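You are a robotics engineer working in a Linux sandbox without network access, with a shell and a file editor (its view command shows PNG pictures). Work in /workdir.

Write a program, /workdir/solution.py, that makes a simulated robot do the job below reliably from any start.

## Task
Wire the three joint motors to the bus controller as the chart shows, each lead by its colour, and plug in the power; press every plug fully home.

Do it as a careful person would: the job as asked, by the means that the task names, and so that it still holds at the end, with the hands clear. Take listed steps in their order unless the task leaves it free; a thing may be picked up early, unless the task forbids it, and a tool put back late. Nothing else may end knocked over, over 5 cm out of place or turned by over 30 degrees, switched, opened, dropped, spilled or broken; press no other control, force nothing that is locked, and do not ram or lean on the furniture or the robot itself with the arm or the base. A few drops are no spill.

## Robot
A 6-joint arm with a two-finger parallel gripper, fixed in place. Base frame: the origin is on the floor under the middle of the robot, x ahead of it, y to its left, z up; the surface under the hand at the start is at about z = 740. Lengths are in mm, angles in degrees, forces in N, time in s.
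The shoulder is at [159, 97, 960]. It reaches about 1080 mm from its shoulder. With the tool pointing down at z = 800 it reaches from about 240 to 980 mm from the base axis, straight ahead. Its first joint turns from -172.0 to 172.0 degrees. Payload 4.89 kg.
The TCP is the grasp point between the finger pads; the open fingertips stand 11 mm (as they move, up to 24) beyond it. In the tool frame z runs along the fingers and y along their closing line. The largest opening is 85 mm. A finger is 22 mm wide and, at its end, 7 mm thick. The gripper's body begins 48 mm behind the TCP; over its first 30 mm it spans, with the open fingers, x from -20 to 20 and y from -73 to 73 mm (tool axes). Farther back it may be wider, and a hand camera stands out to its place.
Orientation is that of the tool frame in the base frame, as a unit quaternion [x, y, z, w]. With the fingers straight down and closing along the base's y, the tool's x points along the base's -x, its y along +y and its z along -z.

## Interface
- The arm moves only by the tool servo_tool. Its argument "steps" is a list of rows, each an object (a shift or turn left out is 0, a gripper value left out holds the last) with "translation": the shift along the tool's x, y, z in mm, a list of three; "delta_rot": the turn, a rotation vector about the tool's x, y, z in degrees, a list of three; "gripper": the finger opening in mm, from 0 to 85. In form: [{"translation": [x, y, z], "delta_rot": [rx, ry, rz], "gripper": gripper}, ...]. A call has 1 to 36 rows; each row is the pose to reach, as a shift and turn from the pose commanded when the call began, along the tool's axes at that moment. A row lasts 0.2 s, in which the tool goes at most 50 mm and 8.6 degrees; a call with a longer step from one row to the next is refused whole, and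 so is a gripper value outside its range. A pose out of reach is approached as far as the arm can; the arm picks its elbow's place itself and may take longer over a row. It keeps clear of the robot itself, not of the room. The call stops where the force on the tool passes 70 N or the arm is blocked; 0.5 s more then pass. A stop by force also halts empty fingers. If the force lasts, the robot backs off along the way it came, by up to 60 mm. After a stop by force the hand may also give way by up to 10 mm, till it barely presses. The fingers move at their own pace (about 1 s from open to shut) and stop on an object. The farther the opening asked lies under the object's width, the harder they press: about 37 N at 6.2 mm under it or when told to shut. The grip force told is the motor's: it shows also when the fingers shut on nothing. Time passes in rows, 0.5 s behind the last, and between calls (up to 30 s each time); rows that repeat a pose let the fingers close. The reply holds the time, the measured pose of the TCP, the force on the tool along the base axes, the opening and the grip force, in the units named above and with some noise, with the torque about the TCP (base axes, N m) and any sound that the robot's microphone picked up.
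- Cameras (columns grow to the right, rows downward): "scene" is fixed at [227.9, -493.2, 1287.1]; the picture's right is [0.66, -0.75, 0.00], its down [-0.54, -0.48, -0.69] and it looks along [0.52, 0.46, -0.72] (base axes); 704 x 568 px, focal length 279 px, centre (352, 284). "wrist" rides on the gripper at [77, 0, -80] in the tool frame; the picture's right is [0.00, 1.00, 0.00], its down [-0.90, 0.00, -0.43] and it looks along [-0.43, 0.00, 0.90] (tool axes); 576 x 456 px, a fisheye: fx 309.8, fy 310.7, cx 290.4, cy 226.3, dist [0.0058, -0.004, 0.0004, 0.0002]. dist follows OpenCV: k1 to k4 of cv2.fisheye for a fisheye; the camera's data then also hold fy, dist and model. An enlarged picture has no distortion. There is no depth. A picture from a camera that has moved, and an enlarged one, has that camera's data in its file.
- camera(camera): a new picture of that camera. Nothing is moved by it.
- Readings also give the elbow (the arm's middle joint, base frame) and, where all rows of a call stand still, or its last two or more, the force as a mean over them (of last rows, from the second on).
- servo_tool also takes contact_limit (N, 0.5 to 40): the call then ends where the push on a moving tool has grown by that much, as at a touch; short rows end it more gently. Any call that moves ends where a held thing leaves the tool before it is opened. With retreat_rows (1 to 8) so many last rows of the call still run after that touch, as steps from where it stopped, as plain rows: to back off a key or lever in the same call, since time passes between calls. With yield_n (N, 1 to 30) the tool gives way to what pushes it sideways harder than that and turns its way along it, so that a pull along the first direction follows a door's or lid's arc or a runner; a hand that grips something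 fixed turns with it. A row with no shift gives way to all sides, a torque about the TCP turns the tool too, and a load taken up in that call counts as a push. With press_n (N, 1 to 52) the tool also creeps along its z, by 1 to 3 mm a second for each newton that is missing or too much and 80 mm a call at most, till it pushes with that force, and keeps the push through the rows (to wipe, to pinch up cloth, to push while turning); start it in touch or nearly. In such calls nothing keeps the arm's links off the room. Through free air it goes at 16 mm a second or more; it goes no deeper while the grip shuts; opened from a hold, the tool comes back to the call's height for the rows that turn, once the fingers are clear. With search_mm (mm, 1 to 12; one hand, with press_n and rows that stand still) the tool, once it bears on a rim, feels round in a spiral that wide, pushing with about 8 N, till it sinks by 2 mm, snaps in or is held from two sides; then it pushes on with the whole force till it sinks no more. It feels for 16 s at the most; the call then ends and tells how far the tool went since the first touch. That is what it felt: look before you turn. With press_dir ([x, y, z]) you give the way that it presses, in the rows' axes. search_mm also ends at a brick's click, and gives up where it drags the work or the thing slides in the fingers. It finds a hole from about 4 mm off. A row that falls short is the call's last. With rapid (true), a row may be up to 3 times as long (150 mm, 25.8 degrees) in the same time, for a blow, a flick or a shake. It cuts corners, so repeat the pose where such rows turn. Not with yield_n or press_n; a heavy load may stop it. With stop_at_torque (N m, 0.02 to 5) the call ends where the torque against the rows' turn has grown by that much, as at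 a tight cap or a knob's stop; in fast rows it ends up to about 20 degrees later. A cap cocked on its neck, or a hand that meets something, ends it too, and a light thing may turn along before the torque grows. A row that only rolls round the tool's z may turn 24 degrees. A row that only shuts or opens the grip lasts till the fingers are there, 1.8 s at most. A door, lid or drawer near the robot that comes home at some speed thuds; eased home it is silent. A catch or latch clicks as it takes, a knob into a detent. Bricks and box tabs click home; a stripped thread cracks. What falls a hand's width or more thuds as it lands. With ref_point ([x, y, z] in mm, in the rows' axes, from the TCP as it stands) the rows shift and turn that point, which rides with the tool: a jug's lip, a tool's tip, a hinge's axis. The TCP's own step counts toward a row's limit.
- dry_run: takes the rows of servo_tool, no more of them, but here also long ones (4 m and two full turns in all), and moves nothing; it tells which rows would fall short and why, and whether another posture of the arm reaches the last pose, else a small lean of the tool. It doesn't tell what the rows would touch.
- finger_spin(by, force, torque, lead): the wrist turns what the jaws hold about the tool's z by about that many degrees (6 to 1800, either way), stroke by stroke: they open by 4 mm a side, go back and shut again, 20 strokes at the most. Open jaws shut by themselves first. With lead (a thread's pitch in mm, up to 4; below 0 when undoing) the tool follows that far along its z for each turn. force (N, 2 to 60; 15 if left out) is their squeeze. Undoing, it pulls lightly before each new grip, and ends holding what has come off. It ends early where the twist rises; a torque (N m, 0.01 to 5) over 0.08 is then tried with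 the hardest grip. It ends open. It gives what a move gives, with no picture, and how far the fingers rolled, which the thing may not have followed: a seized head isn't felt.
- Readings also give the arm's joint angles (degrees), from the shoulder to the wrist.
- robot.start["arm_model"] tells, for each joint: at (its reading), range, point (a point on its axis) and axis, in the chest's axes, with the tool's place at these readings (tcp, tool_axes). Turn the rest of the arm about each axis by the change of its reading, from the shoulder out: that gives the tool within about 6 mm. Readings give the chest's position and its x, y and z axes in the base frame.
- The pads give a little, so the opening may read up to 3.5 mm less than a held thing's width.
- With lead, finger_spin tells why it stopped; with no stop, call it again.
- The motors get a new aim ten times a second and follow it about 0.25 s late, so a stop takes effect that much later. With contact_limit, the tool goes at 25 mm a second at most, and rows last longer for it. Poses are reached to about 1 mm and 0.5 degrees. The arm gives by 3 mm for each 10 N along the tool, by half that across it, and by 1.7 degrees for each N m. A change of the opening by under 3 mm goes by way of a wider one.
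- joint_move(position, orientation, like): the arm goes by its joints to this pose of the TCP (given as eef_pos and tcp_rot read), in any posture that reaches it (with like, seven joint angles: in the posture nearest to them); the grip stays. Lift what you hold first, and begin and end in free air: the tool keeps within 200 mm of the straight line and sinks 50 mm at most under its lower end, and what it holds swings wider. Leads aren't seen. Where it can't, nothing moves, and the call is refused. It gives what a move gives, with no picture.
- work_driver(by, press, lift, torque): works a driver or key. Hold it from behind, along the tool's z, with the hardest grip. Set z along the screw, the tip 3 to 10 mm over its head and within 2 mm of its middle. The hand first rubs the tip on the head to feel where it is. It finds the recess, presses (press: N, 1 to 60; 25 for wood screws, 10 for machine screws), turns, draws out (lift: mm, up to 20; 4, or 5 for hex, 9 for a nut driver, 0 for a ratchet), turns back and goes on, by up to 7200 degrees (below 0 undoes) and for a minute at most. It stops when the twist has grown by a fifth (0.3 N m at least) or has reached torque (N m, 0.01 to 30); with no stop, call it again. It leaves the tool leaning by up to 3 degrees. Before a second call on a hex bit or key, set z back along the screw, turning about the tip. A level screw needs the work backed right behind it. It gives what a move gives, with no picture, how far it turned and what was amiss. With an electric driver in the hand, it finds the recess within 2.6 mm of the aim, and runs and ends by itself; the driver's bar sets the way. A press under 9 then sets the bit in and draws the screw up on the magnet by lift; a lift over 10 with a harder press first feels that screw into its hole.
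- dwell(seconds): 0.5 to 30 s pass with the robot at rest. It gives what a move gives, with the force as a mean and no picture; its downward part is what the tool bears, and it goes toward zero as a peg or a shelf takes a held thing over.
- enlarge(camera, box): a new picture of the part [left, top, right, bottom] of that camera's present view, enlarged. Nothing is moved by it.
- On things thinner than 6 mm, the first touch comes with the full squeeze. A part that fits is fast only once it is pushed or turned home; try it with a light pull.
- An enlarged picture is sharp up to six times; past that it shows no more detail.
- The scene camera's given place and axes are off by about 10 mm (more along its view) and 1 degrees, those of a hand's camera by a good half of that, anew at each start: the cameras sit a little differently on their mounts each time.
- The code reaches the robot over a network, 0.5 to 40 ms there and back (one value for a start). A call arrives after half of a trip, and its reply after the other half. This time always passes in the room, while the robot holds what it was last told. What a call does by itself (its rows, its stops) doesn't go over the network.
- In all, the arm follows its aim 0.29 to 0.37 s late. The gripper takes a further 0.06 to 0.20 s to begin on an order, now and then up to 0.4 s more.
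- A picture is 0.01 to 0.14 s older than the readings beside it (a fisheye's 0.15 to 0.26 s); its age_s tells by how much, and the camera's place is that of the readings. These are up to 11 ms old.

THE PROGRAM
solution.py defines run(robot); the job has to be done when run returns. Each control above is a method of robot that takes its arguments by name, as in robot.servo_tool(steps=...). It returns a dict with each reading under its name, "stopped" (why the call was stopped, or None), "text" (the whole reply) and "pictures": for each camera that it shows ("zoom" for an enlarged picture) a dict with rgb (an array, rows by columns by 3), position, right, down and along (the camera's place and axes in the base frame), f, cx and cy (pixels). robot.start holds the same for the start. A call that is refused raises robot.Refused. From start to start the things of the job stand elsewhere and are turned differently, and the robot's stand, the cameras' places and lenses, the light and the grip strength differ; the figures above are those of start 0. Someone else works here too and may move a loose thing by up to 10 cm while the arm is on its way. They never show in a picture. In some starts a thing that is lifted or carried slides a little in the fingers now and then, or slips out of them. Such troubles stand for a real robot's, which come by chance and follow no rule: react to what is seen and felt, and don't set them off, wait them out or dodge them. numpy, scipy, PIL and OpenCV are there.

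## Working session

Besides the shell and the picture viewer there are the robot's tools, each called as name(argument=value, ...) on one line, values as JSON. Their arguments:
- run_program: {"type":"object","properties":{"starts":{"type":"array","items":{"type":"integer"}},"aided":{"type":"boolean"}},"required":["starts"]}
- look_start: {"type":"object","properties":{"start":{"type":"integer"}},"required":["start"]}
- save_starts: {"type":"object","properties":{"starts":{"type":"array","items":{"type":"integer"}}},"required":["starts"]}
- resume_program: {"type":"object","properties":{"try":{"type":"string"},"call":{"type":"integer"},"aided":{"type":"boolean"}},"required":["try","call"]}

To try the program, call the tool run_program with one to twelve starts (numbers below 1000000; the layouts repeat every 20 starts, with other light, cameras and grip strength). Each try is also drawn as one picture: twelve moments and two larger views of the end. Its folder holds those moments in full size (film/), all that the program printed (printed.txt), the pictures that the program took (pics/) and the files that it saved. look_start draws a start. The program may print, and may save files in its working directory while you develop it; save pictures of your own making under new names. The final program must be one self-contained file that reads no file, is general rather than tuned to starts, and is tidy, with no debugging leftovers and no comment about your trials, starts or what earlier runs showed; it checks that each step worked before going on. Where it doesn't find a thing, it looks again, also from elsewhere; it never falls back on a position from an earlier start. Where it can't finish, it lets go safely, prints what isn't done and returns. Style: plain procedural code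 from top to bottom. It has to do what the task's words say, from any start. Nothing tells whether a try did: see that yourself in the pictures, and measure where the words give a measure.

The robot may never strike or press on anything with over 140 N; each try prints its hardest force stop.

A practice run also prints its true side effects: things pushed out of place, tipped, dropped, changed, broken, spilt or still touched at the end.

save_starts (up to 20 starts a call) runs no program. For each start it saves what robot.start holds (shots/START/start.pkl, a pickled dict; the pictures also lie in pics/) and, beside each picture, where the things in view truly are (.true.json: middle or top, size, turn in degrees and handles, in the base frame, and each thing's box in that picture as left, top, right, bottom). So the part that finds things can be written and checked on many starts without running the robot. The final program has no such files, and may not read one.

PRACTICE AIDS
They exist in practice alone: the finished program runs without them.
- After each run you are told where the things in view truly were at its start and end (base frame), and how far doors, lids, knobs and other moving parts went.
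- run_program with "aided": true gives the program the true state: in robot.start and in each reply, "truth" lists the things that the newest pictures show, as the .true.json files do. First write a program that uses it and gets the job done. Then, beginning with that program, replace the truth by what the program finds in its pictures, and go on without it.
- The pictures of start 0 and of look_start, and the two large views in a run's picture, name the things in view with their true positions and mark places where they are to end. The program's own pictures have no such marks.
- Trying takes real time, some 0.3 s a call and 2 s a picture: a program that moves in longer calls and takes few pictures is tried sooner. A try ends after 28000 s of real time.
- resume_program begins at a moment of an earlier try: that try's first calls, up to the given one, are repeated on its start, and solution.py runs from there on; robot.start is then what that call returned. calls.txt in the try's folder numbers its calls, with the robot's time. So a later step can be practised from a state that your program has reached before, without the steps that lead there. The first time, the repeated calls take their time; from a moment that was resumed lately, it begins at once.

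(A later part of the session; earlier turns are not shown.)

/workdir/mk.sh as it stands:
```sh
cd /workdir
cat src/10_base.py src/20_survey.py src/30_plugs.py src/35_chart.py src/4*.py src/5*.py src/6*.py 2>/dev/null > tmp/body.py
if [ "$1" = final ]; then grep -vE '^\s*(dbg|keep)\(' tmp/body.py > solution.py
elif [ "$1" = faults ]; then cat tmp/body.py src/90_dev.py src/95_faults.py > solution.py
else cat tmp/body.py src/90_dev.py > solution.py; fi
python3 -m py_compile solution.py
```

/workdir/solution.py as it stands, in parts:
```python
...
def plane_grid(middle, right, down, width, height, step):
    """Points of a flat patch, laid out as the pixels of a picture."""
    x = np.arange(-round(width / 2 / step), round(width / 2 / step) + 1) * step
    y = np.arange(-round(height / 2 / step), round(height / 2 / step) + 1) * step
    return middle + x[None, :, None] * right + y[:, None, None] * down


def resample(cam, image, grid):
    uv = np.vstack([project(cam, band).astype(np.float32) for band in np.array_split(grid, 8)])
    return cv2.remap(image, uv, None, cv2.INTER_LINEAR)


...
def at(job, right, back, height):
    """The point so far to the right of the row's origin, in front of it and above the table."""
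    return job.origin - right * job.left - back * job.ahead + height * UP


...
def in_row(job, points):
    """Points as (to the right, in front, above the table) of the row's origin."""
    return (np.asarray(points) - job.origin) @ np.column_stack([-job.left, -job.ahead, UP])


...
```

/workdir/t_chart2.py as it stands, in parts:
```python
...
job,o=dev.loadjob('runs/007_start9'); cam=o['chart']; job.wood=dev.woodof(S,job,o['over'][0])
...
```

```bash
cd /workdir; cat src/60_main.py src/90_dev.py src/95_faults.py; cat t_plan.py; cat sm.sh lg.sh
```

```text
# ---------------------------------------------------------------- the order of work

def pair_up(job, loose):
    """Give each loose plug its socket, its lead's other plug, and its side: -1 for the left end, 1 for the right."""
    job.plan.ends = dict(enumerate(job.sockets))
    for colour, plugs in loose.items():
        sockets = free_sockets(job, colour)
        if len(plugs) < len(sockets):
            sockets = sorted(sockets, key=lambda k: sum(np.linalg.norm(job.sockets[k] - plug.p) for plug in plugs))
        ends = plugs + [home_pose(job, colour, k) for k in job.wiring[colour] if k in job.seated]
        for plug, socket in zip(plugs, sockets):
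            plug.socket, plug.side = socket, 1 if socket == job.wiring[colour][-1] else -1
            plug.other = next((end for end in ends if end is not plug), None)
            job.plan.ends[socket] = plug.p


def first_end_cost(job, plug, before, places):
    """What it costs to plug this end in first. Its other end gets drawn along and should come to lie in the open."""
    if len(free_sockets(job, plug.colour)) < 2 or plug.other is None:
        return 0
    socket, other = in_row(job, job.sockets[plug.socket]), in_row(job, places[plug.other.socket])
    apart = plug.side * (socket[0] - other[0])
    rest = at(job, socket[0] - plug.side * np.clip(apart, 95, 180), 0.75 * other[1] + 15, 0)
    near = [np.linalg.norm((p - rest)[:2]) for k, p in places.items()
            if not any(k in job.wiring[colour] for colour in (plug.colour, *before))]
    covered = on_plan(job, shade(job, [*wired(job), *before]), rest[None])[0] + 8
    way = np.linalg.norm(places[plug.socket] - job.sockets[plug.socket])
    return 100 * (apart < 45) + 3 * np.clip(covered, 0, 30) + np.interp(min(near, default=60), [0, 35, 60], [40, 5, 0]) + way / 100


def openings(job, order, loose):
    """The steps that can begin wiring the leads one by one in this order, each with the cost of the whole."""
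    places = {plug.socket: plug.p for plugs in loose.values() for plug in plugs}
    total, asides = 0, []
    for k, colour in enumerate(order):
        before, half_wired = order[:k], len(free_sockets(job, colour)) < len(job.wiring[colour])
        linked = any(colour in job.plan.over[top] for top in job.plan.over[colour])
        covered = any(in_the_way(job, plug, wired(job)) for plug in loose[colour])
        total += 25 * len(job.plan.over[colour] & set(order[k + 1:])) + k * (30 * half_wired + 20 * covered)
        for plug in (plug for plug in loose[colour] if in_the_way(job, plug, before)):
            spot, cost = free_spot(job, plug, before)
            effort = 10 + cost / 8 + 25 * half_wired + 60 * linked + 12 * job.moved_aside[plug.socket]
            total += min(effort, 70)
            if effort < 70:
                places[plug.socket] = spot
                if in_the_way(job, plug, order[:1]):
                    asides.append((plug, before, effort))
    ends = [[first_end_cost(job, plug, order[:k], places) for plug in loose[colour]] for k, colour in enumerate(order)]
    total += sum(min(costs, default=0) for costs in ends)
    steps = [SimpleNamespace(cost=total + effort / 20, plug=plug, before=before) for plug, before, effort in asides]
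    for plug, cost in zip(loose[order[0]], ends[0]):
        skipped = sum(75 - effort for *_, effort in asides)
        steps.append(SimpleNamespace(cost=total + cost - min(ends[0]) + skipped, plug=plug, before=()))
    dbg("order", "".join(c[0] for c in order), round(float(total)), [(q.socket, in_row(job, places[q.socket])[:2].round().astype(int).tolist()) for c in order for q in loose[c] if places[q.socket] is not q.p], [np.round(e).astype(int).tolist() for e in ends])
    return steps


def next_steps(job, colours, loose):
    """What can be done now, cheapest first: a plug into its socket, or aside from the leads to be wired before it."""
    pair_up(job, loose)
    last = () if "black" in colours else ("black",)
    steps = [step for order in permutations(colours) for step in openings(job, order + last, loose)]
    steps.sort(key=lambda step: step.cost)
    dbg("steps", [(s.plug.colour[0] + "LR"[s.plug.side > 0] + (" aside" if s.before else ""), round(float(s.cost))) for s in steps[:5]])
    return steps


def grips_for(job, guess):
    """Look closely at a loose plug. Returns its pose and the ways to take it, by the body or by the cable."""
    seen, found = inspect(job, guess)
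    colour, plug, grips = guess.colour, guess, []
    job.unseen[colour] = job.unseen[colour] + 1 if seen is None else 0
    if seen is not None:
        plug = SimpleNamespace(**{**vars(guess), "p": seen.p, "R": seen.R})
        for socket in job.wiring[colour]:
            if in_socket(job, plug, socket):
                job.seated[socket] = colour
                return plug, []
        grips.append(body_grip(job, plug, found))
        grips[0].cost += 8 * pinned(found, plug) + 14 * job.misses[colour]
        dbg("seen", plug.colour, in_row(job, plug.p), "head", wrap(heading_of(plug.R[:, 0]) - job.heading), "up", plug.R[2], seen.support, "cost", grips[0].cost, grips[0].gap, (grips[0].tips - plug.p) @ level_frame(grips[0].heading))
    grip = cable_grip(job, plug, found)
    if grip is not None and job.unseen[colour] != 1:
        grip.cost += 12 + 6 * job.tows[colour]
        grips.append(grip)
    return plug, grips


def do_step(job, plug, grip, before):
    """Put a loose plug in its socket; or lay it down afresh if it lies badly or other leads are to be wired before it."""
    colour = plug.colour
    if grip.trail:
        dbg("tow", in_row(job, grip.tips), grip.cost)
        tow(job, plug, grip, before)
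        job.tows[colour] += 1
        job.misses[colour] = 0
        return
    hold = take_plug(job, plug, grip)
    if hold is None:
        dbg("missed", job.gap)
        job.failed_grips.append(grip.tips)
        job.misses[colour] += 1
        let_go(job)
    elif before or grip.swing or not is_flat(hold) or abs(hold.R[2, 0]) > 0.35:
        put_down(job, hold, free_spot(job, plug, before)[0], grip.swing)
    elif insert(job, hold, plug.socket):
        let_go(job)
        job.seated[plug.socket] = colour
        job.misses[colour] = job.tows[colour] = 0
    elif holding(job):
        put_down(job, hold, free_spot(job, plug)[0])
    else:
        let_go(job)
        make_sure(job, colour, plug.socket)


def advance(job, colours):
    """Look over the table and take the best step toward wiring these leads."""
    loose = look_over(job, colours)
    best, looked_at = None, {}
    for step in next_steps(job, colours, loose):
        if best is not None and best[0] < step.cost + 5:
            break
        if id(step.plug) not in looked_at:
            looked_at[id(step.plug)] = grips_for(job, step.plug)
        plug, grips = looked_at[id(step.plug)]
        for grip in grips:
            if best is None or step.cost + grip.cost < best[0]:
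                best = step.cost + grip.cost, plug, grip, step
    if best is not None:
        _, plug, grip, step = best
        dbg("do", plug.colour, plug.socket, "aside" if step.before else "")
        job.moved_aside[plug.socket] += bool(step.before)
        do_step(job, plug, grip, step.before)
        return
    for colour in colours:
        for socket in free_sockets(job, colour):
            make_sure(job, colour, socket)


def wire(job, colours):
    """Plug in these leads, the power last, then look at every plug; go on till all of them are in."""
    for _ in range(40):
        pending = [colour for colour in colours if free_sockets(job, colour)]
        if pending:
            advance(job, [colour for colour in pending if colour != "black"] or pending)
            continue
        for socket, colour in sorted(job.seated.items()):
            make_sure(job, colour, socket)
        if not any(free_sockets(job, colour) for colour in colours):
            return
    raise GiveUp("too many tries")


def finish(job):
    """Let go of whatever is held and draw the hand up and back, clear of the work."""
    if job.reply["finger_force"] > 3:
        lower_and_let_go(job)
    move(job, np.array([*job.aim_p[:2], max(job.aim_p[2], job.table + 220)]), pace=25)
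    if job.seated:
        move(job, at(job, 150, 110, 280), hand_frame(job.heading))


def run(robot):
    job = begin(robot)
    try:
        find_row(job)
        survey_sockets(job)
        dbg("mount", job.mount_error, "table", job.table, job.wood)
        job.wiring = {**read_chart(job), "black": [0]}
        wire(job, LEAD_COLOURS)
        wire(job, [*LEAD_COLOURS, "black"])
    except (GiveUp, robot.Refused) as trouble:
        print("Stopped:", trouble)
    finish(job)
    missing = [f"{colour} in socket {socket + 1} from the left" for colour, sockets in job.wiring.items()
               for socket in sockets if socket not in job.confirmed]
    if job.wiring and not missing:
        print("Done: every plug is home.")
    else:
        print("Not done:", ", ".join(missing) or "nothing is plugged in")


# ======== development wrapper (not part of the final program)
_real_run = run
_trace = []
_log = []


class _Spy:
    def __init__(self, robot):
        self._r, self.start, self.Refused, self.n = robot, robot.start, robot.Refused, 0
        self.faults, self.rng = 0, np.random.default_rng(int(robot.start['pictures']['wrist']['rgb'].sum()))

    def __getattr__(self, name):
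        f = getattr(self._r, name)

        def call(**kw):
            import inspect as I
            self.n += 1
            st = I.stack()
            names = [s.function for s in st]
            if FAULT and name == "servo_tool" and "carry" in names and len(kw["steps"]) > 4 and self.faults < FAULT_MAX and self.rng.random() < FAULT:
                self.faults += 1
                k = int(self.rng.integers(2, len(kw["steps"])))
                rows = [dict(r) for r in kw["steps"][:k]]
                rows[-1]["gripper"] = 24.0
                f(steps=rows + [rows[-1]] * 2)
                self._r.dwell(seconds=0.6)
                r = f(steps=[{"translation": [0, 0, 0], "gripper": 0.0}])
                r["stopped"] = "injected drop"
                dbg("INJECTED DROP at", in_row(_jobs[0], r["eef_pos"]), "gap", r["finger_gap"], "call", self.n)
                self.n += 2
                return r
            r = f(**kw)
            who = ">".join(s.function for s in st[1:5][::-1])
            if "eef_pos" in r and name != "camera":
                job = _jobs[0]
                extra = [l for l in r["text"].split("\n") if l.startswith(("heard", "stopped")) or "short" in l or "reach" in l]
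                opts = {k: v for k, v in kw.items() if k != "steps"}
                want = job.aim_p + job.aim_R @ np.array(kw["steps"][-1]["translation"]) if "steps" in kw else job.aim_p
                fr = (lambda v: in_row(job, v)) if hasattr(job, "sockets") else (lambda v: np.array(v))
                F = np.array(r.get("mean force", r["wrist_force"]))
                if hasattr(job, "sockets"):
                    F = F @ np.column_stack([-job.left, -job.ahead, UP])
                _trace.append(f"{self.n} {r['clock']:.1f} {who} n={len(kw.get('steps', []))} {opts} aim{fr(want).round(1)} at{fr(r['eef_pos']).round(1)} F{F.round(1)} gap {r['finger_gap']} {np.round(r['joint angles']).astype(int).tolist()} {extra}")
            else:
                _trace.append(f"{self.n} {who} {name}")
            if "truth" in r:
                _truths.append((self.n, r["truth"]))
            return r
        return call


FAULT, FAULT_MAX = 0, 3
_jobs = []
_truths = []
_begin = begin


def begin(robot):
    _jobs.append(_begin(robot))
    return _jobs[0]


def dbg(*a):
    _trace.append("# " + " ".join(str(np.round(x, 2)) if isinstance(x, (np.ndarray, float, np.floating)) else str(x) for x in a))


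def _slim(o):
    if isinstance(o, SimpleNamespace):
        d = {k: _slim(v) for k, v in vars(o).items() if k not in ("paint", "plan", "grid", "edges", "robot", "other", "reply")}
        if isinstance(d.get("rgb"), np.ndarray):
            d["rgb"] = cv2.imencode(".jpg", d["rgb"], [cv2.IMWRITE_JPEG_QUALITY, 94, cv2.IMWRITE_JPEG_SAMPLING_FACTOR, cv2.IMWRITE_JPEG_SAMPLING_FACTOR_444])[1].tobytes()
        return SimpleNamespace(**d)
    if isinstance(o, (list, tuple)):
        return type(o)(_slim(v) for v in o)
    if type(o) is dict:
        return {k: _slim(v) for k, v in o.items()}
    return o


def keep(*a):
    _log.append((len(_trace), *_slim(a)))


def run(robot):
    import pickle, traceback, resource, time
    try:
        _real_run(_Spy(robot))
    except Exception:
        print("CRASH", traceback.format_exc()[-1500:])
    dbg("peak MB", resource.getrusage(resource.RUSAGE_SELF).ru_maxrss // 1024, "cpu s", round(time.process_time()))
    open("trace.txt", "w").write("\n".join(_trace))
    pickle.dump({"job": vars(_slim(_jobs[0])), "log": _log, "truth": _truths}, open("out.pkl", "wb"))


# ======== injected faults (practice only)
MODES = dict(drop=0.2, half=0.2, slide=0.25, side=0.12)
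_f = SimpleNamespace(n=0, rng=None)


def _chance(job, mode):
    if _f.rng is None:
        _f.rng = np.random.default_rng(int(job.robot.start['pictures']['wrist']['rgb'].sum()) + 1)
    if _f.n < 5 and _f.rng.random() < MODES[mode]:
        _f.n += 1
        dbg("INJECTED", mode, "call", job.robot.n)
        return True


_see_hold, _press_home, _take_plug, _insert = see_hold, press_home, take_plug, insert


def see_hold(job, hold):
    if _chance(job, "drop"):
        set_fingers(job, 23)
        job.robot.dwell(seconds=0.6)
        set_fingers(job, 0)
    return _see_hold(job, hold)


def press_home(job, p, socket):
    import inspect as I
    if I.stack()[1].function == "insert" and _chance(job, "half"):
        move(job, job.aim_p - _f.rng.uniform(0, 5) * job.ahead, pace=3)
        return True
    return _press_home(job, p, socket)


def take_plug(job, plug, grip):
    import inspect as I
    if I.stack()[1].function == "do_step" and _chance(job, "slide"):
        shift = level_frame(grip.heading) @ [_f.rng.uniform(-6, 6), 0, _f.rng.uniform(0, 5)]
        grip.tips = grip.tips + shift
        pitch = _f.rng.uniform(-10, 10)
        dbg("slid by", shift @ level_frame(grip.heading), pitch)
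        hold = _take_plug(job, plug, grip)
        if hold is not None:
            hold.p = hold.p + shift @ job.R
            hold.R = hold.R @ turn([0, pitch, 0])
        return hold
    return _take_plug(job, plug, grip)


def insert(job, hold, socket):
    if _chance(job, "side"):
        spot = job.p + job.R @ hold.p
        hold.R = hold.R @ turn([90, 0, 0])
        put_down(job, hold, spot)
        return False
    return _insert(job, hold, socket)
import solution as S, dev, numpy as np, cv2, pickle, sys, time
from solution import *
store=pickle.load(open('tmp/first.pkl','rb'))
N=int(sys.argv[1]) if len(sys.argv)>1 else 2
for k in (map(int,sys.argv[2:]) if len(sys.argv)>2 else range(20)):
    j,l=store[k]; dev.unz(l,set()); job=SimpleNamespace(**j); job.seated={}; job.shades={}; job.moved_aside=Counter(); job.tows=Counter()
    cams=list(l[2]); it=iter(cams+cams[-1:]*5)
    S.place_camera=lambda *a,**k:None; S.look=lambda job:next(it)
    S._trace.clear(); loose=look_over(job,LEAD_COLOURS); t=time.time()
    steps=next_steps(job,list(LEAD_COLOURS),loose)
    orders=sorted([t[8:] for t in S._trace if t.startswith('# order')],key=lambda t:int(t.split()[1]))
    print(k,''.join(f"{t[0]}/{c[0]} " for c,v in job.plan.over.items() for t in v),' | '.join(orders[:N]).replace(', ',',').replace(',[0]]',']').replace('b ',' '))
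for d in /workdir/runs/$1_start*; do d=$(basename $d); echo "== ${d#*start}: $(sh /workdir/lg.sh $d 'over|under|steps|pushed|socket|hold|pressed True|seen|put|peak|tow to' | sed 's/^do //; s/\[.*//' | tr -d ' ' | tr '\n' ' ' | cut -c1-400)"; done
grep '^#' /workdir/runs/$1/trace.txt | grep -vE "^# (order|look|chart|mount|down${2:+|$2})" | tr -s ' ' | sed "s/'//g; s/orange/o/g; s/yellow/y/g; s/green/g/g; s/black/b/g; s/^# //; s/, /,/g" | cut -c1-170
```

```bash
cd /workdir; sh mk.sh; ls tmp/first.pkl runs | head -60; time python3 t_plan.py 3
```

```text
tmp/first.pkl

runs:
002_start1
003_start0
004_start0
005_start0
006_start0
007_start1
007_start10
007_start3
007_start9
008_start1
008_start11
008_start16
008_start18
008_start3
008_start5
009_start0
010_start18
010_start2
010_start6
011_start18
012_start0
012_start1
012_start11
012_start9
013_start10
013_start14
013_start3
013_start4
013_start5
013_start9
014_start20
014_start21
014_start22
014_start26
014_start27
014_start36
014_start38
015_start11
015_start12
015_start13
015_start15
015_start17
015_start18
015_start7
015_start8
016_start12
016_start15
016_start19
016_start2
016_start6
016_start7
017_start140
017_start141
017_start143
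017_start144
017_start145
017_start149
0 b/y y/g  ygo 29 [] [[3,2],[1,1],[57,2]] | yog 45 [(3,[154,56])] [[3,2],[59,2],[1,1]] | oyg 63 [(2,[124,70]),(3,[154,56])] [[21,2],[2,9],[1,1]]
1 y/o  yog 38 [(4,[84,126])] [[1,3],[82,3],[2,173]] | ygo 38 [(4,[84,126])] [[1,3],[2,109],[82,3]] | oyg 50 [(5,[224,88])] [[3,3],[1,1],[2,173]]
2  yog 5 [] [[1,2],[81,2],[2,188]] | ygo 5 [] [[1,2],[2,120],[81,2]] | oyg 20 [(2,[138,66])] [[4,2],[1,1],[2,188]]
3 b/o  yog 81 [(0,[-48,56])] [[1,2],[155,2],[2,41]] | ygo 81 [(0,[-48,56])] [[1,2],[2,41],[160,2]] | gyo 81 [(0,[-48,56])] [[2,2],[13,2],[160,2]]
4 y/g  ygo 43 [(3,[200,66]),(4,[174,58])] [[1,2],[1,17],[1,4]] | yog 47 [(4,[140,56]),(3,[254,106])] [[2,3],[1,4],[2,133]] | oyg 54 [(2,[68,58]),(3,[254,106])] [[3,4],[1,2],[2,133]]
5 y/o  gyo 26 [(4,[58,64])] [[1,1],[101,4],[144,2]] | ygo 53 [(3,[172,88]),(6,[276,56]),(4,[58,64])] [[101,4],[1,1],[144,2]] | yog 58 [(4,[58,64]),(3,[148,60]),(6,[276,56])] [[101,4],[152,2],[1,1]]
6  yog 16 [(4,[72,96])] [[1,1],[55,2],[2,173]] | ygo 16 [(4,[72,96])] [[1,1],[2,109],[55,2]] | oyg 21 [(2,[132,68])] [[16,2],[1,1],[2,173]]
7 b/o  yog 43 [(0,[-74,56])] [[1,1],[150,2],[2,140]] | ygo 43 [(0,[-74,56])] [[1,1],[2,119],[150,2]] | gyo 43 [(0,[-74,56])] [[2,125],[1,38],[150,2]]
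8  oyg 17 [(2,[138,66])] [[13,1],[1,1],[2,140]] | yog 19 [(4,[72,92])] [[1,1],[53,2],[2,140]] | ygo 19 [(4,[72,92])] [[1,1],[2,140],[53,2]]
9 o/y  ygo 72 [(4,[18,56])] [[120,5],[1,1],[153,2]] | gyo 83 [(5,[116,106]),(4,[18,56])] [[1,1],[108,5],[153,2]] | yog 87 [(4,[18,56]),(3,[154,56])] [[102,5],[154,2],[1,1]]
10 y/o  ygo 41 [(3,[182,84]),(4,[56,58])] [[119,3],[1,1],[152,2]] | gyo 41 [(5,[136,134]),(4,[56,58])] [[1,1],[168,3],[152,2]] | yog 45 [(4,[56,58]),(3,[246,124])] [[102,3],[149,2],[2,58]]
11 b/o  oyg 84 [(0,[-22,56])] [[102,3],[2,46],[2,176]] | yog 84 [(0,[-22,56])] [[2,1],[174,3],[2,176]] | ygo 84 [(0,[-22,56])] [[2,1],[2,176],[174,3]]
12  oyg 17 [(2,[138,66])] [[14,1],[1,1],[2,182]] | yog 20 [(4,[70,88])] [[1,1],[49,2],[2,182]] | ygo 20 [(4,[70,88])] [[1,1],[2,182],[49,2]]
13  oyg 4 [] [[1,4],[1,1],[2,109]] | yog 24 [(4,[76,106])] [[1,1],[64,4],[2,109]] | ygo 24 [(4,[76,106])] [[1,1],[2,109],[64,4]]
14 b/o  yog 80 [(0,[-30,80])] [[102,2],[147,4],[2,191]] | ygo 80 [(0,[-30,80])] [[102,2],[2,134],[150,4]] | gyo 80 [(0,[-30,80])] [[2,101],[113,2],[150,4]]
15  oyg 19 [(2,[138,66])] [[9,3],[3,1],[2,184]] | yog 19 [(4,[74,100])] [[3,1],[59,3],[2,184]] | ygo 19 [(4,[74,100])] [[3,1],[2,116],[59,3]]
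16 y/o o/y  oyg 99 [] [[24,1],[1,1],[2,175]] | yog 99 [] [[1,4],[49,1],[2,175]] | ygo 99 [] [[1,4],[2,112],[49,1]]
17  oyg 18 [(2,[160,148])] [[1,2],[2,52],[2,180]] | yog 19 [(4,[84,124])] [[2,2],[86,2],[2,180]] | ygo 19 [(4,[84,124])] [[2,2],[2,114],[86,2]]
18  oyg 20 [(2,[142,64])] [[4,2],[1,1],[2,191]] | yog 20 [(4,[80,116])] [[1,1],[75,2],[2,191]] | ygo 20 [(4,[80,116])] [[1,1],[2,125],[75,2]]
19  oyg 4 [] [[6,1],[1,1],[2,180]] | yog 23 [(4,[64,78])] [[1,1],[143,2],[2,180]] | ygo 23 [(4,[64,78])] [[1,1],[2,114],[143,2]]
real	0m40.499s
user	0m40.003s
sys	0m0.512s
```

```bash
cd /workdir; mkdir -p tmp/v3; cat src_v3/10_base.py src_v3/20_survey.py src_v3/30_plugs.py src_v3/35_chart.py src_v3/4*.py src_v3/5*.py src_v3/6*.py src_v3/90_dev.py > tmp/v3/solution.py; cp t_plan.py dev.py tmp/v3/; cd tmp/v3; ln -sfn /workdir/tmp tmp; python3 t_plan.py 2; cd /workdir; diff -r src src_v3 | head -150
```

```text
0 b/y y/g  ygo 29 [] [[1,2],[1,1],[38,2]] | yog 45 [(3,[154,56])] [[1,2],[38,2],[1,1]]
1 y/o  yog 23 [(4,[170,56])] [[2,1],[1,1],[2,146]] | ygo 24 [(4,[176,56])] [[6,1],[2,114],[1,1]]
2  yog 5 [] [[1,1],[46,2],[2,146]] | ygo 5 [] [[1,1],[2,114],[46,2]]
3 b/o  yog 31 [] [[1,2],[137,2],[2,28]] | ygo 31 [] [[1,2],[2,28],[140,2]]
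4 y/g  yog 35 [(4,[140,56]),(3,[154,56])] [[1,2],[22,1],[1,1]] | ygo 35 [(3,[194,66]),(4,[174,58])] [[1,2],[1,15],[1,1]]
5 y/o  gyo 23 [(4,[58,64])] [[1,1],[101,2],[130,2]] | yog 50 [(4,[136,64]),(3,[148,60]),(6,[276,56])] [[101,2],[23,1],[1,1]]
6  yog 16 [(4,[72,96])] [[1,1],[37,2],[2,146]] | ygo 16 [(4,[72,96])] [[1,1],[2,107],[37,2]]
7 b/o  yog 30 [] [[1,1],[134,2],[2,127]] | ygo 30 [] [[1,1],[2,113],[134,2]]
8  oyg 17 [(2,[138,66])] [[8,1],[1,1],[2,128]] | yog 19 [(4,[72,92])] [[1,1],[35,2],[2,128]]
9 o/y  ygo 49 [(4,[80,108])] [[115,2],[1,1],[44,2]] | gyo 61 [(5,[116,106]),(4,[80,108])] [[1,1],[106,2],[44,2]]
10 y/o  yog 39 [(4,[146,56]),(3,[246,124])] [[101,2],[1,1],[2,39]] | ygo 39 [(3,[182,84]),(4,[174,58])] [[114,2],[1,15],[1,1]]
11 b/o  oyg 45 [(0,[-22,56])] [[102,2],[2,31],[2,147]] | yog 45 [(0,[-22,56])] [[2,1],[147,2],[2,147]]
12  oyg 17 [(2,[138,66])] [[9,1],[1,1],[2,147]] | yog 20 [(4,[70,88])] [[1,1],[33,2],[2,147]]
13  oyg 4 [] [[1,1],[1,1],[2,107]] | yog 22 [(4,[76,106])] [[1,1],[43,2],[2,107]]
14 b/o  yog 31 [] [[102,2],[132,2],[2,146]] | ygo 31 [] [[102,2],[2,123],[133,2]]
15  oyg 17 [(2,[138,66])] [[4,2],[1,1],[2,146]] | yog 17 [(4,[74,100])] [[1,1],[40,2],[2,146]]
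16 y/o o/y  oyg 44 [(2,[146,56])] [[1,1],[1,1],[2,146]] | yog 44 [(4,[70,88])] [[1,1],[33,2],[2,146]]
17  oyg 18 [(2,[160,148])] [[1,2],[2,35],[2,146]] | yog 19 [(4,[84,124])] [[2,1],[46,2],[2,146]]
18  oyg 19 [(2,[142,64])] [[1,2],[1,1],[2,146]] | yog 20 [(4,[80,116])] [[1,1],[46,2],[2,146]]
19  oyg 3 [] [[1,1],[1,1],[2,146]] | yog 23 [(4,[64,78])] [[1,1],[129,2],[2,146]]
diff -r src/45_grips.py src_v3/45_grips.py
8,12c8,12
< def hindrance(points, grip):
<     """How many of the points lie where the fingers and their links come down, or would be caught between them."""
<     x, y, z = ((points - grip.tips) @ level_frame(grip.heading)).T
<     out = abs(y) - grip.gap / 2
<     in_finger = (abs(x) < FINGER_WIDTH / 2 + 1) & (out < 15)
---
> def hindrance(points, tips, heading, gap, inner):
>     """How many of the points lie where the fingers and their links come down and shut to the inner width."""
>     x, y, z = ((points - tips) @ level_frame(heading)).T
>     out = abs(y) - gap / 2
>     in_finger = (abs(x) < FINGER_WIDTH / 2 + 1) & (abs(y) > inner / 2) & (out < 15)
22a23
>     shape = grip.tips, grip.heading, grip.gap, grip.inner
24c25
<     return hindrance(points, grip) + 30 * hindrance(np.array(hard), grip) + 8 * repeats
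---
>     return hindrance(points, *shape) + 30 * hindrance(np.array(hard), *shape) + 8 * repeats
47,48c48,49
< def new_grip(job, tips, way, gap, trail=0.0):
<     """A grip on the plug, or on its cable a trail behind it. One that points off the row is taken backward."""
---
> def new_grip(job, tips, way, gap, inner):
>     """A grip along a way. If that points off the row, the hand takes it backward and swings it halfway round."""
51c52
<     return SimpleNamespace(tips=tips, gap=gap, trail=trail, heading=job.heading + wrap(off + 180 * backward),
---
>     return SimpleNamespace(tips=tips, gap=gap, inner=inner, heading=job.heading + wrap(off + 180 * backward),
63c64
<                 grip = new_grip(job, tips, plug.R[:, 0], gap)
---
>                 grip = new_grip(job, tips, plug.R[:, 0], gap, 12)
72c73
<     own, others = found[plug.colour], np.vstack([points for name, points in found.items() if name != plug.colour])
---
>     own, points = found[plug.colour], np.vstack(list(found.values()))
89,92c90,91
<             grip = new_grip(job, tips, axes[0] * np.sign(axes[0] @ (plug.p - point)[:2]), 14, distance)
<             beside = own[abs((own - tips) @ level_frame(grip.heading)[:, 1]) > 4]
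<             grip.cost = grip_cost(job, np.vstack([others, beside]), grip) + abs(distance - 45) / 15 + risk
<             grip.cost += hindrance(others, grip)
---
>             grip = new_grip(job, tips, axes[0] * np.sign(axes[0] @ (plug.p - point)[:2]), 14, 8)
>             grip.trail, grip.cost = distance, grip_cost(job, points, grip) + abs(distance - 45) / 15 + risk
119a119,122
> def is_covered(job, plug, colours):
>     return on_plan(job, shade(job, colours), plug.p + np.outer([10, -3, -16], plug.R[:, 0])).max() > 0
> 
> 
126,140c129,133
< def passes(job, start, goal, point):
<     """Whether a plug that is carried from the start to the goal goes sideways past the point."""
<     return ((start - point) @ job.left) * ((goal - point) @ job.left) < 0
< 
< 
< def blocks(job, colour, points, before):
<     """Whether a lead under this one would be wound round it on the way to its sockets, with this one's plug there."""
<     under = [k for other in before if colour in job.plan.over[other] for k in free_sockets(job, other)]
<     return sum(passes(job, job.plan.ends[k], job.sockets[k], points) for k in under) > 0
< 
< 
< def in_the_way(job, plug, before):
<     """Whether a loose plug would come to lie under these leads or hinder their wiring."""
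<     covered = on_plan(job, shade(job, before), plug.p + np.outer([10, -3, -16], plug.R[:, 0])).max() > 0
<     return covered or blocks(job, plug.colour, plug.p, before)
---
> def would_twist(job, plug, goals):
>     """Whether the way to each goal leads over a lead that lies on this plug's own, which would wind them together."""
>     above = sum((job.plan.paint[top] > 0.4 for top in job.plan.over[plug.colour]), np.zeros(job.plan.grid.shape[:2]))
>     above = cv2.dilate(above, disc(3))
>     return np.max([on_plan(job, above, plug.p + (goals - plug.p) * t) for t in np.linspace(0.1, 1, 25)], axis=0) > 0
150,152c143
<     cost = distance + np.maximum(back - in_row(job, plug.p)[1], 0) + 300 * blocks(job, plug.colour, grid, before)
<     for top in job.plan.over[plug.colour]:
<         cost += 300 * sum(passes(job, plug.p, grid, job.plan.ends[k]) for k in job.wiring[top])
---
>     cost = distance + np.maximum(back - in_row(job, plug.p)[1], 0) + 150 * would_twist(job, plug, grid)
diff -r src/60_main.py src_v3/60_main.py
6d5
<     job.plan.ends = dict(enumerate(job.sockets))
15d13
<             job.plan.ends[socket] = plug.p
27,29c25,26
<     covered = on_plan(job, shade(job, [*wired(job), *before]), rest[None])[0] + 8
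<     way = np.linalg.norm(places[plug.socket] - job.sockets[plug.socket])
<     return 100 * (apart < 45) + 3 * np.clip(covered, 0, 30) + np.interp(min(near, default=60), [0, 35, 60], [40, 5, 0]) + way / 100
---
>     return (100 * (apart < 45) + min(2 * max(on_plan(job, shade(job, [*wired(job), *before]), rest[None])[0] + 8, 0), 45)
>             + max(35 - min(near, default=35), 0) + np.linalg.norm(places[plug.socket] - job.sockets[plug.socket]) / 100)
32c29
< def openings(job, order, loose):
---
> def openings(job, order, loose, spots):
38,43c35,40
<         linked = any(colour in job.plan.over[top] for top in job.plan.over[colour])
<         covered = any(in_the_way(job, plug, wired(job)) for plug in loose[colour])
<         total += 25 * len(job.plan.over[colour] & set(order[k + 1:])) + k * (30 * half_wired + 20 * covered)
<         for plug in (plug for plug in loose[colour] if in_the_way(job, plug, before)):
<             spot, cost = free_spot(job, plug, before)
<             effort = 10 + cost / 8 + 25 * half_wired + 60 * linked + 12 * job.moved_aside[plug.socket]
---
>         total += 25 * len(job.plan.over[colour] & set(order[k + 1:])) + 30 * k * half_wired
>         for plug in (plug for plug in loose[colour] if is_covered(job, plug, before)):
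>             key = plug.socket, frozenset(before)
>             if key not in spots:
>                 spots[key] = free_spot(job, plug, before)
>             effort = 10 + spots[key][1] / 8 + 25 * half_wired + 12 * job.moved_aside[plug.socket]
46,47c43,44
<                 places[plug.socket] = spot
<                 if in_the_way(job, plug, order[:1]):
---
>                 places[plug.socket] = spots[key][0]
>                 if is_covered(job, plug, order[:1]):
53,54c50,51
<         skipped = sum(75 - effort for *_, effort in asides)
<         steps.append(SimpleNamespace(cost=total + cost - min(ends[0]) + skipped, plug=plug, before=()))
---
>         cost += 45 * would_twist(job, plug, job.sockets[plug.socket][None] - 41 * job.ahead)[0] - min(ends[0])
>         steps.append(SimpleNamespace(cost=total + cost + sum(75 - effort for *_, effort in asides), plug=plug, before=()))
62,63c59,60
<     last = () if "black" in colours else ("black",)
<     steps = [step for order in permutations(colours) for step in openings(job, order + last, loose)]
---
>     spots, last = {}, () if "black" in colours else ("black",)
>     steps = [step for order in permutations(colours) for step in openings(job, order + last, loose, spots)]
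93c90
<     if grip.trail:
---
>     if grip.inner < 10:
```

```bash
cd /workdir; cat t_lay.py; cat show.py; cat t_moves.py; cat dev.py
```

```text
import solution as S, dev, numpy as np, cv2, glob, json, pickle
from solution import *
from types import SimpleNamespace
ims=[]
for k in range(20):
    st=pickle.load(open(f'shots/{k}/start.pkl','rb'))
    job=S._begin(SimpleNamespace(start=st))
    w=spot_controller(job,job.wrist)
    tr={}
    for f in glob.glob(f'shots/{k}/pics/*.true.json'):
        t=json.load(open(f)); t=t if isinstance(t,list) else t.get('things',t)
        for th in t: tr[(th['name'],tuple(th['centre']))]=th
    job.heading=-45; job.ahead,job.left=level_frame(-45).T[:2]
    m=measure_row(job,job.wrist,w)
    job.origin=np.array([*(m[0][:2] if m else w[:2]),740])-28*job.ahead
    out=[]
    for c in ('black','orange','yellow','green'):
        ps=sorted([(in_row(job,p)[0].round(),in_row(job,p)[1].round(),round(wrap(th['yaw']+135))) for (n,p),th in tr.items() if n==c+' plug'])
        out.append(c[0]+' '+' '.join(f'({int(a)},{int(b)},{h})' for a,b,h in ps))
    print(k,job.origin[:2].round(),' | '.join(out))
import sys, solution as S, dev, numpy as np, cv2, glob
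from solution import *
d=sys.argv[1]; a,b=int(sys.argv[2]),int(sys.argv[3])
job,o=dev.loadjob('runs/'+d)
T=open('runs/'+d+'/trace.txt').read().split('\n')
L=[l for l in o['log'] if l[1]=='over'][a:b]
ims=[]
for k,l in enumerate(L):
    grid=plane_grid(at(job,160,115,8),-job.left,-job.ahead,580,300,1.0)
    cams=l[2] if isinstance(l[2],list) else [l[2]]
    if len(cams)>1:
        A,B=[resample(c,c.rgb,grid) for c in cams[:2]]
        if in_row(job,cams[0].p)[0]<in_row(job,cams[1].p)[0]: A,B=B,A
        im=B.copy(); im[:,310:]=A[:,310:]
    else: im=resample(cams[0],cams[0].rgb,grid)
    im=np.clip(im[:,:,::-1]*1.35,0,255).astype(np.uint8).copy()
    n=[t for t in T[:l[0]] if t[0]!='#'][-1].split()[0]
    cv2.putText(im,f'{a+k} c{n}',(500,290),0,0.5,(255,255,255),1); ims.append(im)
while len(ims)%3: ims.append(ims[0]*0)
cv2.imwrite('tmp/a.png',np.vstack([np.hstack(ims[i:i+3]) for i in range(0,len(ims),3)]))
import glob,re,ast,numpy as np
S=[-21,21,97,133,197,233,297]
W={'orange':[1,4],'yellow':[2,5],'green':[3,6],'black':[0]}
first=[];asides=[]
for f in sorted(glob.glob('runs/01[3457]_*/trace.txt')):
    L=[l for l in open(f) if l[0]=='#']
    segs=[];cur=None
    for l in L:
        if l.startswith('# over'): cur=dict(over=ast.literal_eval(l[7:]),t=''); segs.append(cur)
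        elif cur: cur['t']+=l
    for a,b in zip(segs,segs[1:]):
        m=re.search(r'# do (\w+) (\w+) ?(\w*)',a['t'])
        if not m or 'INJ' in a['t'] or '# tow' in a['t'] or 'missed' in a['t']: continue
        c=m[1]; A,B=a['over'].get(c,[]),b['over'].get(c,[])
        if 'pressed' in a['t'] and len(A)==2 and len(B)==1:
            k=int(m[2]); side=W[c].index(k); sg=1 if side==0 else -1
            o=A[1-side]; n=B[0]
            first.append((c[0]+'LR'[side],f[5:-10],sg*(A[side][0]-S[k]),A[side][1],'other',sg*(o[0]-S[k]),o[1],'->',sg*(n[0]-S[k]),n[1],-sg*n[2]))
        p=re.search(r'put at \[\s*([-\d.]+)\s+([-\d.]+)',a['t'])
        if p and len(A)==len(B) and A:
            t=np.array([float(p[1]),float(p[2])]); n=min(B,key=lambda q:np.hypot(*(t-q[:2]))); o=min(A,key=lambda q:np.hypot(*(t-q[:2])))
            asides.append((len(A) if c!='black' else 0,c[0],f[5:-10],o[:3],t.astype(int).tolist(),n[:3],int(np.hypot(*(t-n[:2])))))
seen=set()
for r in sorted(first):
    key=(r[0],round(r[2]/8),round(r[3]/8))
    if key not in seen: print(r[0],*r[2:],end=' | ')
    seen.add(key)
print()
for r in sorted(asides): print(r[0],r[1],r[2][2:].replace('_start',':'),*r[3:])
import json,glob,pickle,cv2,numpy as np
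def loadpic(path):
    d=json.load(open(path.replace('.png','.json'))); d['rgb']=cv2.imread(path)[:,:,::-1]; return d
from types import SimpleNamespace
def unz(o,seen):
    if id(o) in seen: return
    seen.add(id(o))
    if isinstance(o,SimpleNamespace):
        if isinstance(getattr(o,'rgb',None),bytes): o.rgb=cv2.imdecode(np.frombuffer(o.rgb,np.uint8),1)
        for v in vars(o).values(): unz(v,seen)
    elif isinstance(o,(list,tuple)):
        for v in o: unz(v,seen)
    elif isinstance(o,dict):
        for v in o.values(): unz(v,seen)
def loadjob(d):
    o=pickle.load(open(d+'/out.pkl','rb')); unz(o,set()); return SimpleNamespace(**o['job']),o
def draw_fit(S,cam,plug,e=None,size=None):
    im=cam.rgb[:,:,::-1].copy()
    pts,_,_,_=S.outline(cam,plug)
    for u,v in S.project(cam,plug.p+pts@plug.R.T): cv2.circle(im,(int(u*16),int(v*16)),20,(255,0,255),-1,cv2.LINE_AA,4)
    if e is not None:
        for (u,v),w in zip(e.pixels,e.sure):
            if w>0.3: cv2.circle(im,(int(u*16),int(v*16)),16,(255,255,0),-1,cv2.LINE_AA,4)
    im=im[::-1,::-1]
    return cv2.resize(im,(size,size),interpolation=cv2.INTER_AREA) if size else im
def woodof(S,job,cam):
    return np.median(S.resample(cam,cam.rgb,S.plane_grid(S.at(job,200,160,0),-job.left,-job.ahead,400,200,2)).reshape(-1,3),0)
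```

```bash
cd /workdir; cat > t_first.py <<'E'
import solution as S, dev, numpy as np, cv2, pickle, sys
from solution import *
store=pickle.load(open('tmp/first.pkl','rb'))
ims=[]
for k in map(int,sys.argv[1:]):
    j,l=store[k]; dev.unz(l,set()); job=SimpleNamespace(**j)
    cams=list(l[2])
    grid=plane_grid(at(job,150,100,8),-job.left,-job.ahead,580,260,1.0)
    A,B=[resample(c,c.rgb,grid) for c in cams[:2]]
    if in_row(job,cams[0].p)[0]<in_row(job,cams[1].p)[0]: A,B=B,A
    im=B.copy(); im[:,320:]=A[:,320:]
    im=np.clip(im[:,:,::-1]*1.35,0,255).astype(np.uint8).copy()
    for s in (-21,21,97,133,197,233,297,333): cv2.circle(im,(s+140,30),3,(255,255,255),-1)
    cv2.putText(im,f'{k}',(530,250),0,0.7,(255,255,255),2); ims.append(im)
while len(ims)%3: ims.append(ims[0]*0)
cv2.imwrite('tmp/a.png',np.vstack([np.hstack(ims[i:i+3]) for i in range(0,len(ims),3)]))
E
python3 t_first.py 0 1 3 4 5 7 9 10 11 14 16 17
```

```text
(no output)
```

View /workdir/tmp/a.png

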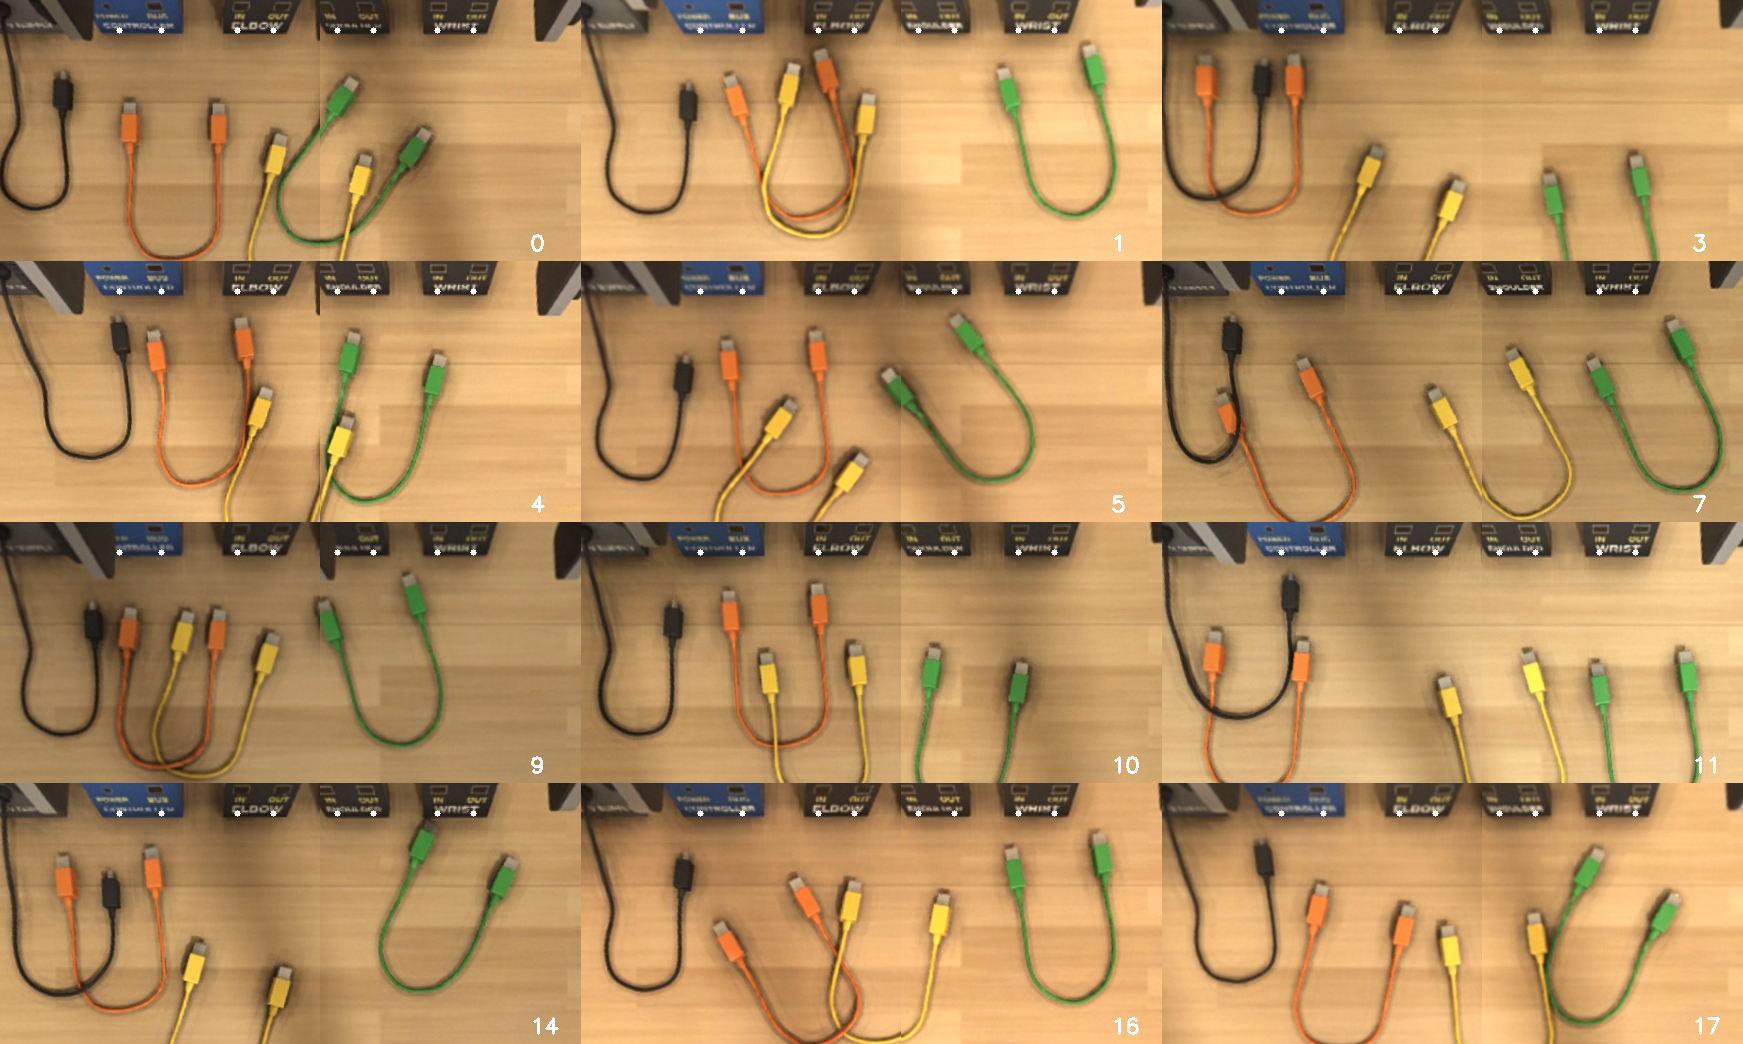

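```bash
cd /workdir; for r in 014 017 018 020; do sh sm.sh $r 2>/dev/null | grep -E "== (36|156|176|196|216|21|141|161|181|201|149|150|189|209|190|210|169|170):"; done; for r in 008 019; do sh sm.sh $r 2>/dev/null | grep -E "== (16|1|169|170|161|176):"; done
```

```text
== 21: y5 o1 o4 y2 g3 g6 b0 
== 36: y5 g3 g6 y2aside tow o4 missed22.9 o4 tow o4 y2 o1 b0 
== 141: y5 o1 o4 y2 g3 g6 b0 
== 149: g6 y5aside g3 o4aside y5 o1 y2aside y2 o4 tow o4 tow o4 tow o4 tow o4 tow o4 pressedFalse pressedFalse pressedFalse g6 tow g6 b0 
== 150: g6 y5 g3 y2aside o4 tow o4 tow o4 tow o4 tow o4 tow o1 o4aside tow o4 y2 tow y2 y2 pressedFalse o4 b0 
== 156: y5 g3 g6 o4aside tow o4 tow y2aside o1 y2aside o4 tow o4 y2 b0 
== 161: o4aside y2 y5 g3 g6 o1 o4 tow o4 tow o4 b0 
== 169: o4aside y5 o4aside tow y2 g6 g3 o4 o1 b0 
== 170: g3aside o4aside y5 y2 g6 g3 o4 o1 b0 pressedFalse pressedFalse pressedFalse pressedFalse pressedFalse b0 
== 176: y2aside o4aside y2 y5 g3 g6 o1 o4 o4 tow o4 hooked pressedFalse b0 
== 181: o4aside y2 y5 g3 g6 o1 o4 tow o4 tow o4 tow o4 tow o4 missed19.3 o4 tow o4 tow o4 tow o4 tow o4 pressedFalse o1 tow o1 tow o1 o1 o1 o1 o1 o1 o1 pressedFalse pressedFalse pressedFalse b0 
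== 189: o4aside y5 o4aside tow y2 g6 g3 o4 o1 b0 
== 190: y5aside g6 g3 o4aside y5 y2 o4 o1 b0 pressedFalse 
== 196: y2aside o4aside y2 y5 g3 g6 o1 o4 hooked hooked hooked hooked hooked hooked hooked o4 g3 tow hooked g3 missed19.1 g3 tow g3 tow g3 g3 tow g3 tow g3 tow hooked g3 pressedFalse g6 tow hooked hooked g6 tow g6 g3 tow g3 tow g3 missed23.7 g3 tow g3 missed3.5 g3 tow g3 pressedFalse g6 tow g6 tow g6 tow g6 tow g6 tow g6 hooked g6 
== 201: o4aside y5aside o4 o1 y5 y2 g3 g6 b0 
== 209: o4aside y5 o4aside y2 g6 g3 o4 o1 b0 
== 210: 
== 216: o4aside y5 y2 tow o1 o4 tow hooked g3 g6 o4 tow y2aside tow y2 o4 o4 o4 hooked o4 tow o4 tow o4 o4 o4 o4 o4 o4 o4 o4 o4 o4 pressedFalse pressedFalse pressedFalse pressedFalse pressedFalse o4 hooked o4 o4 o4 tow o4 pressedFalse pressedFalse pressedFalse pressedFalse b0 
== 1: 
== 16: 
```

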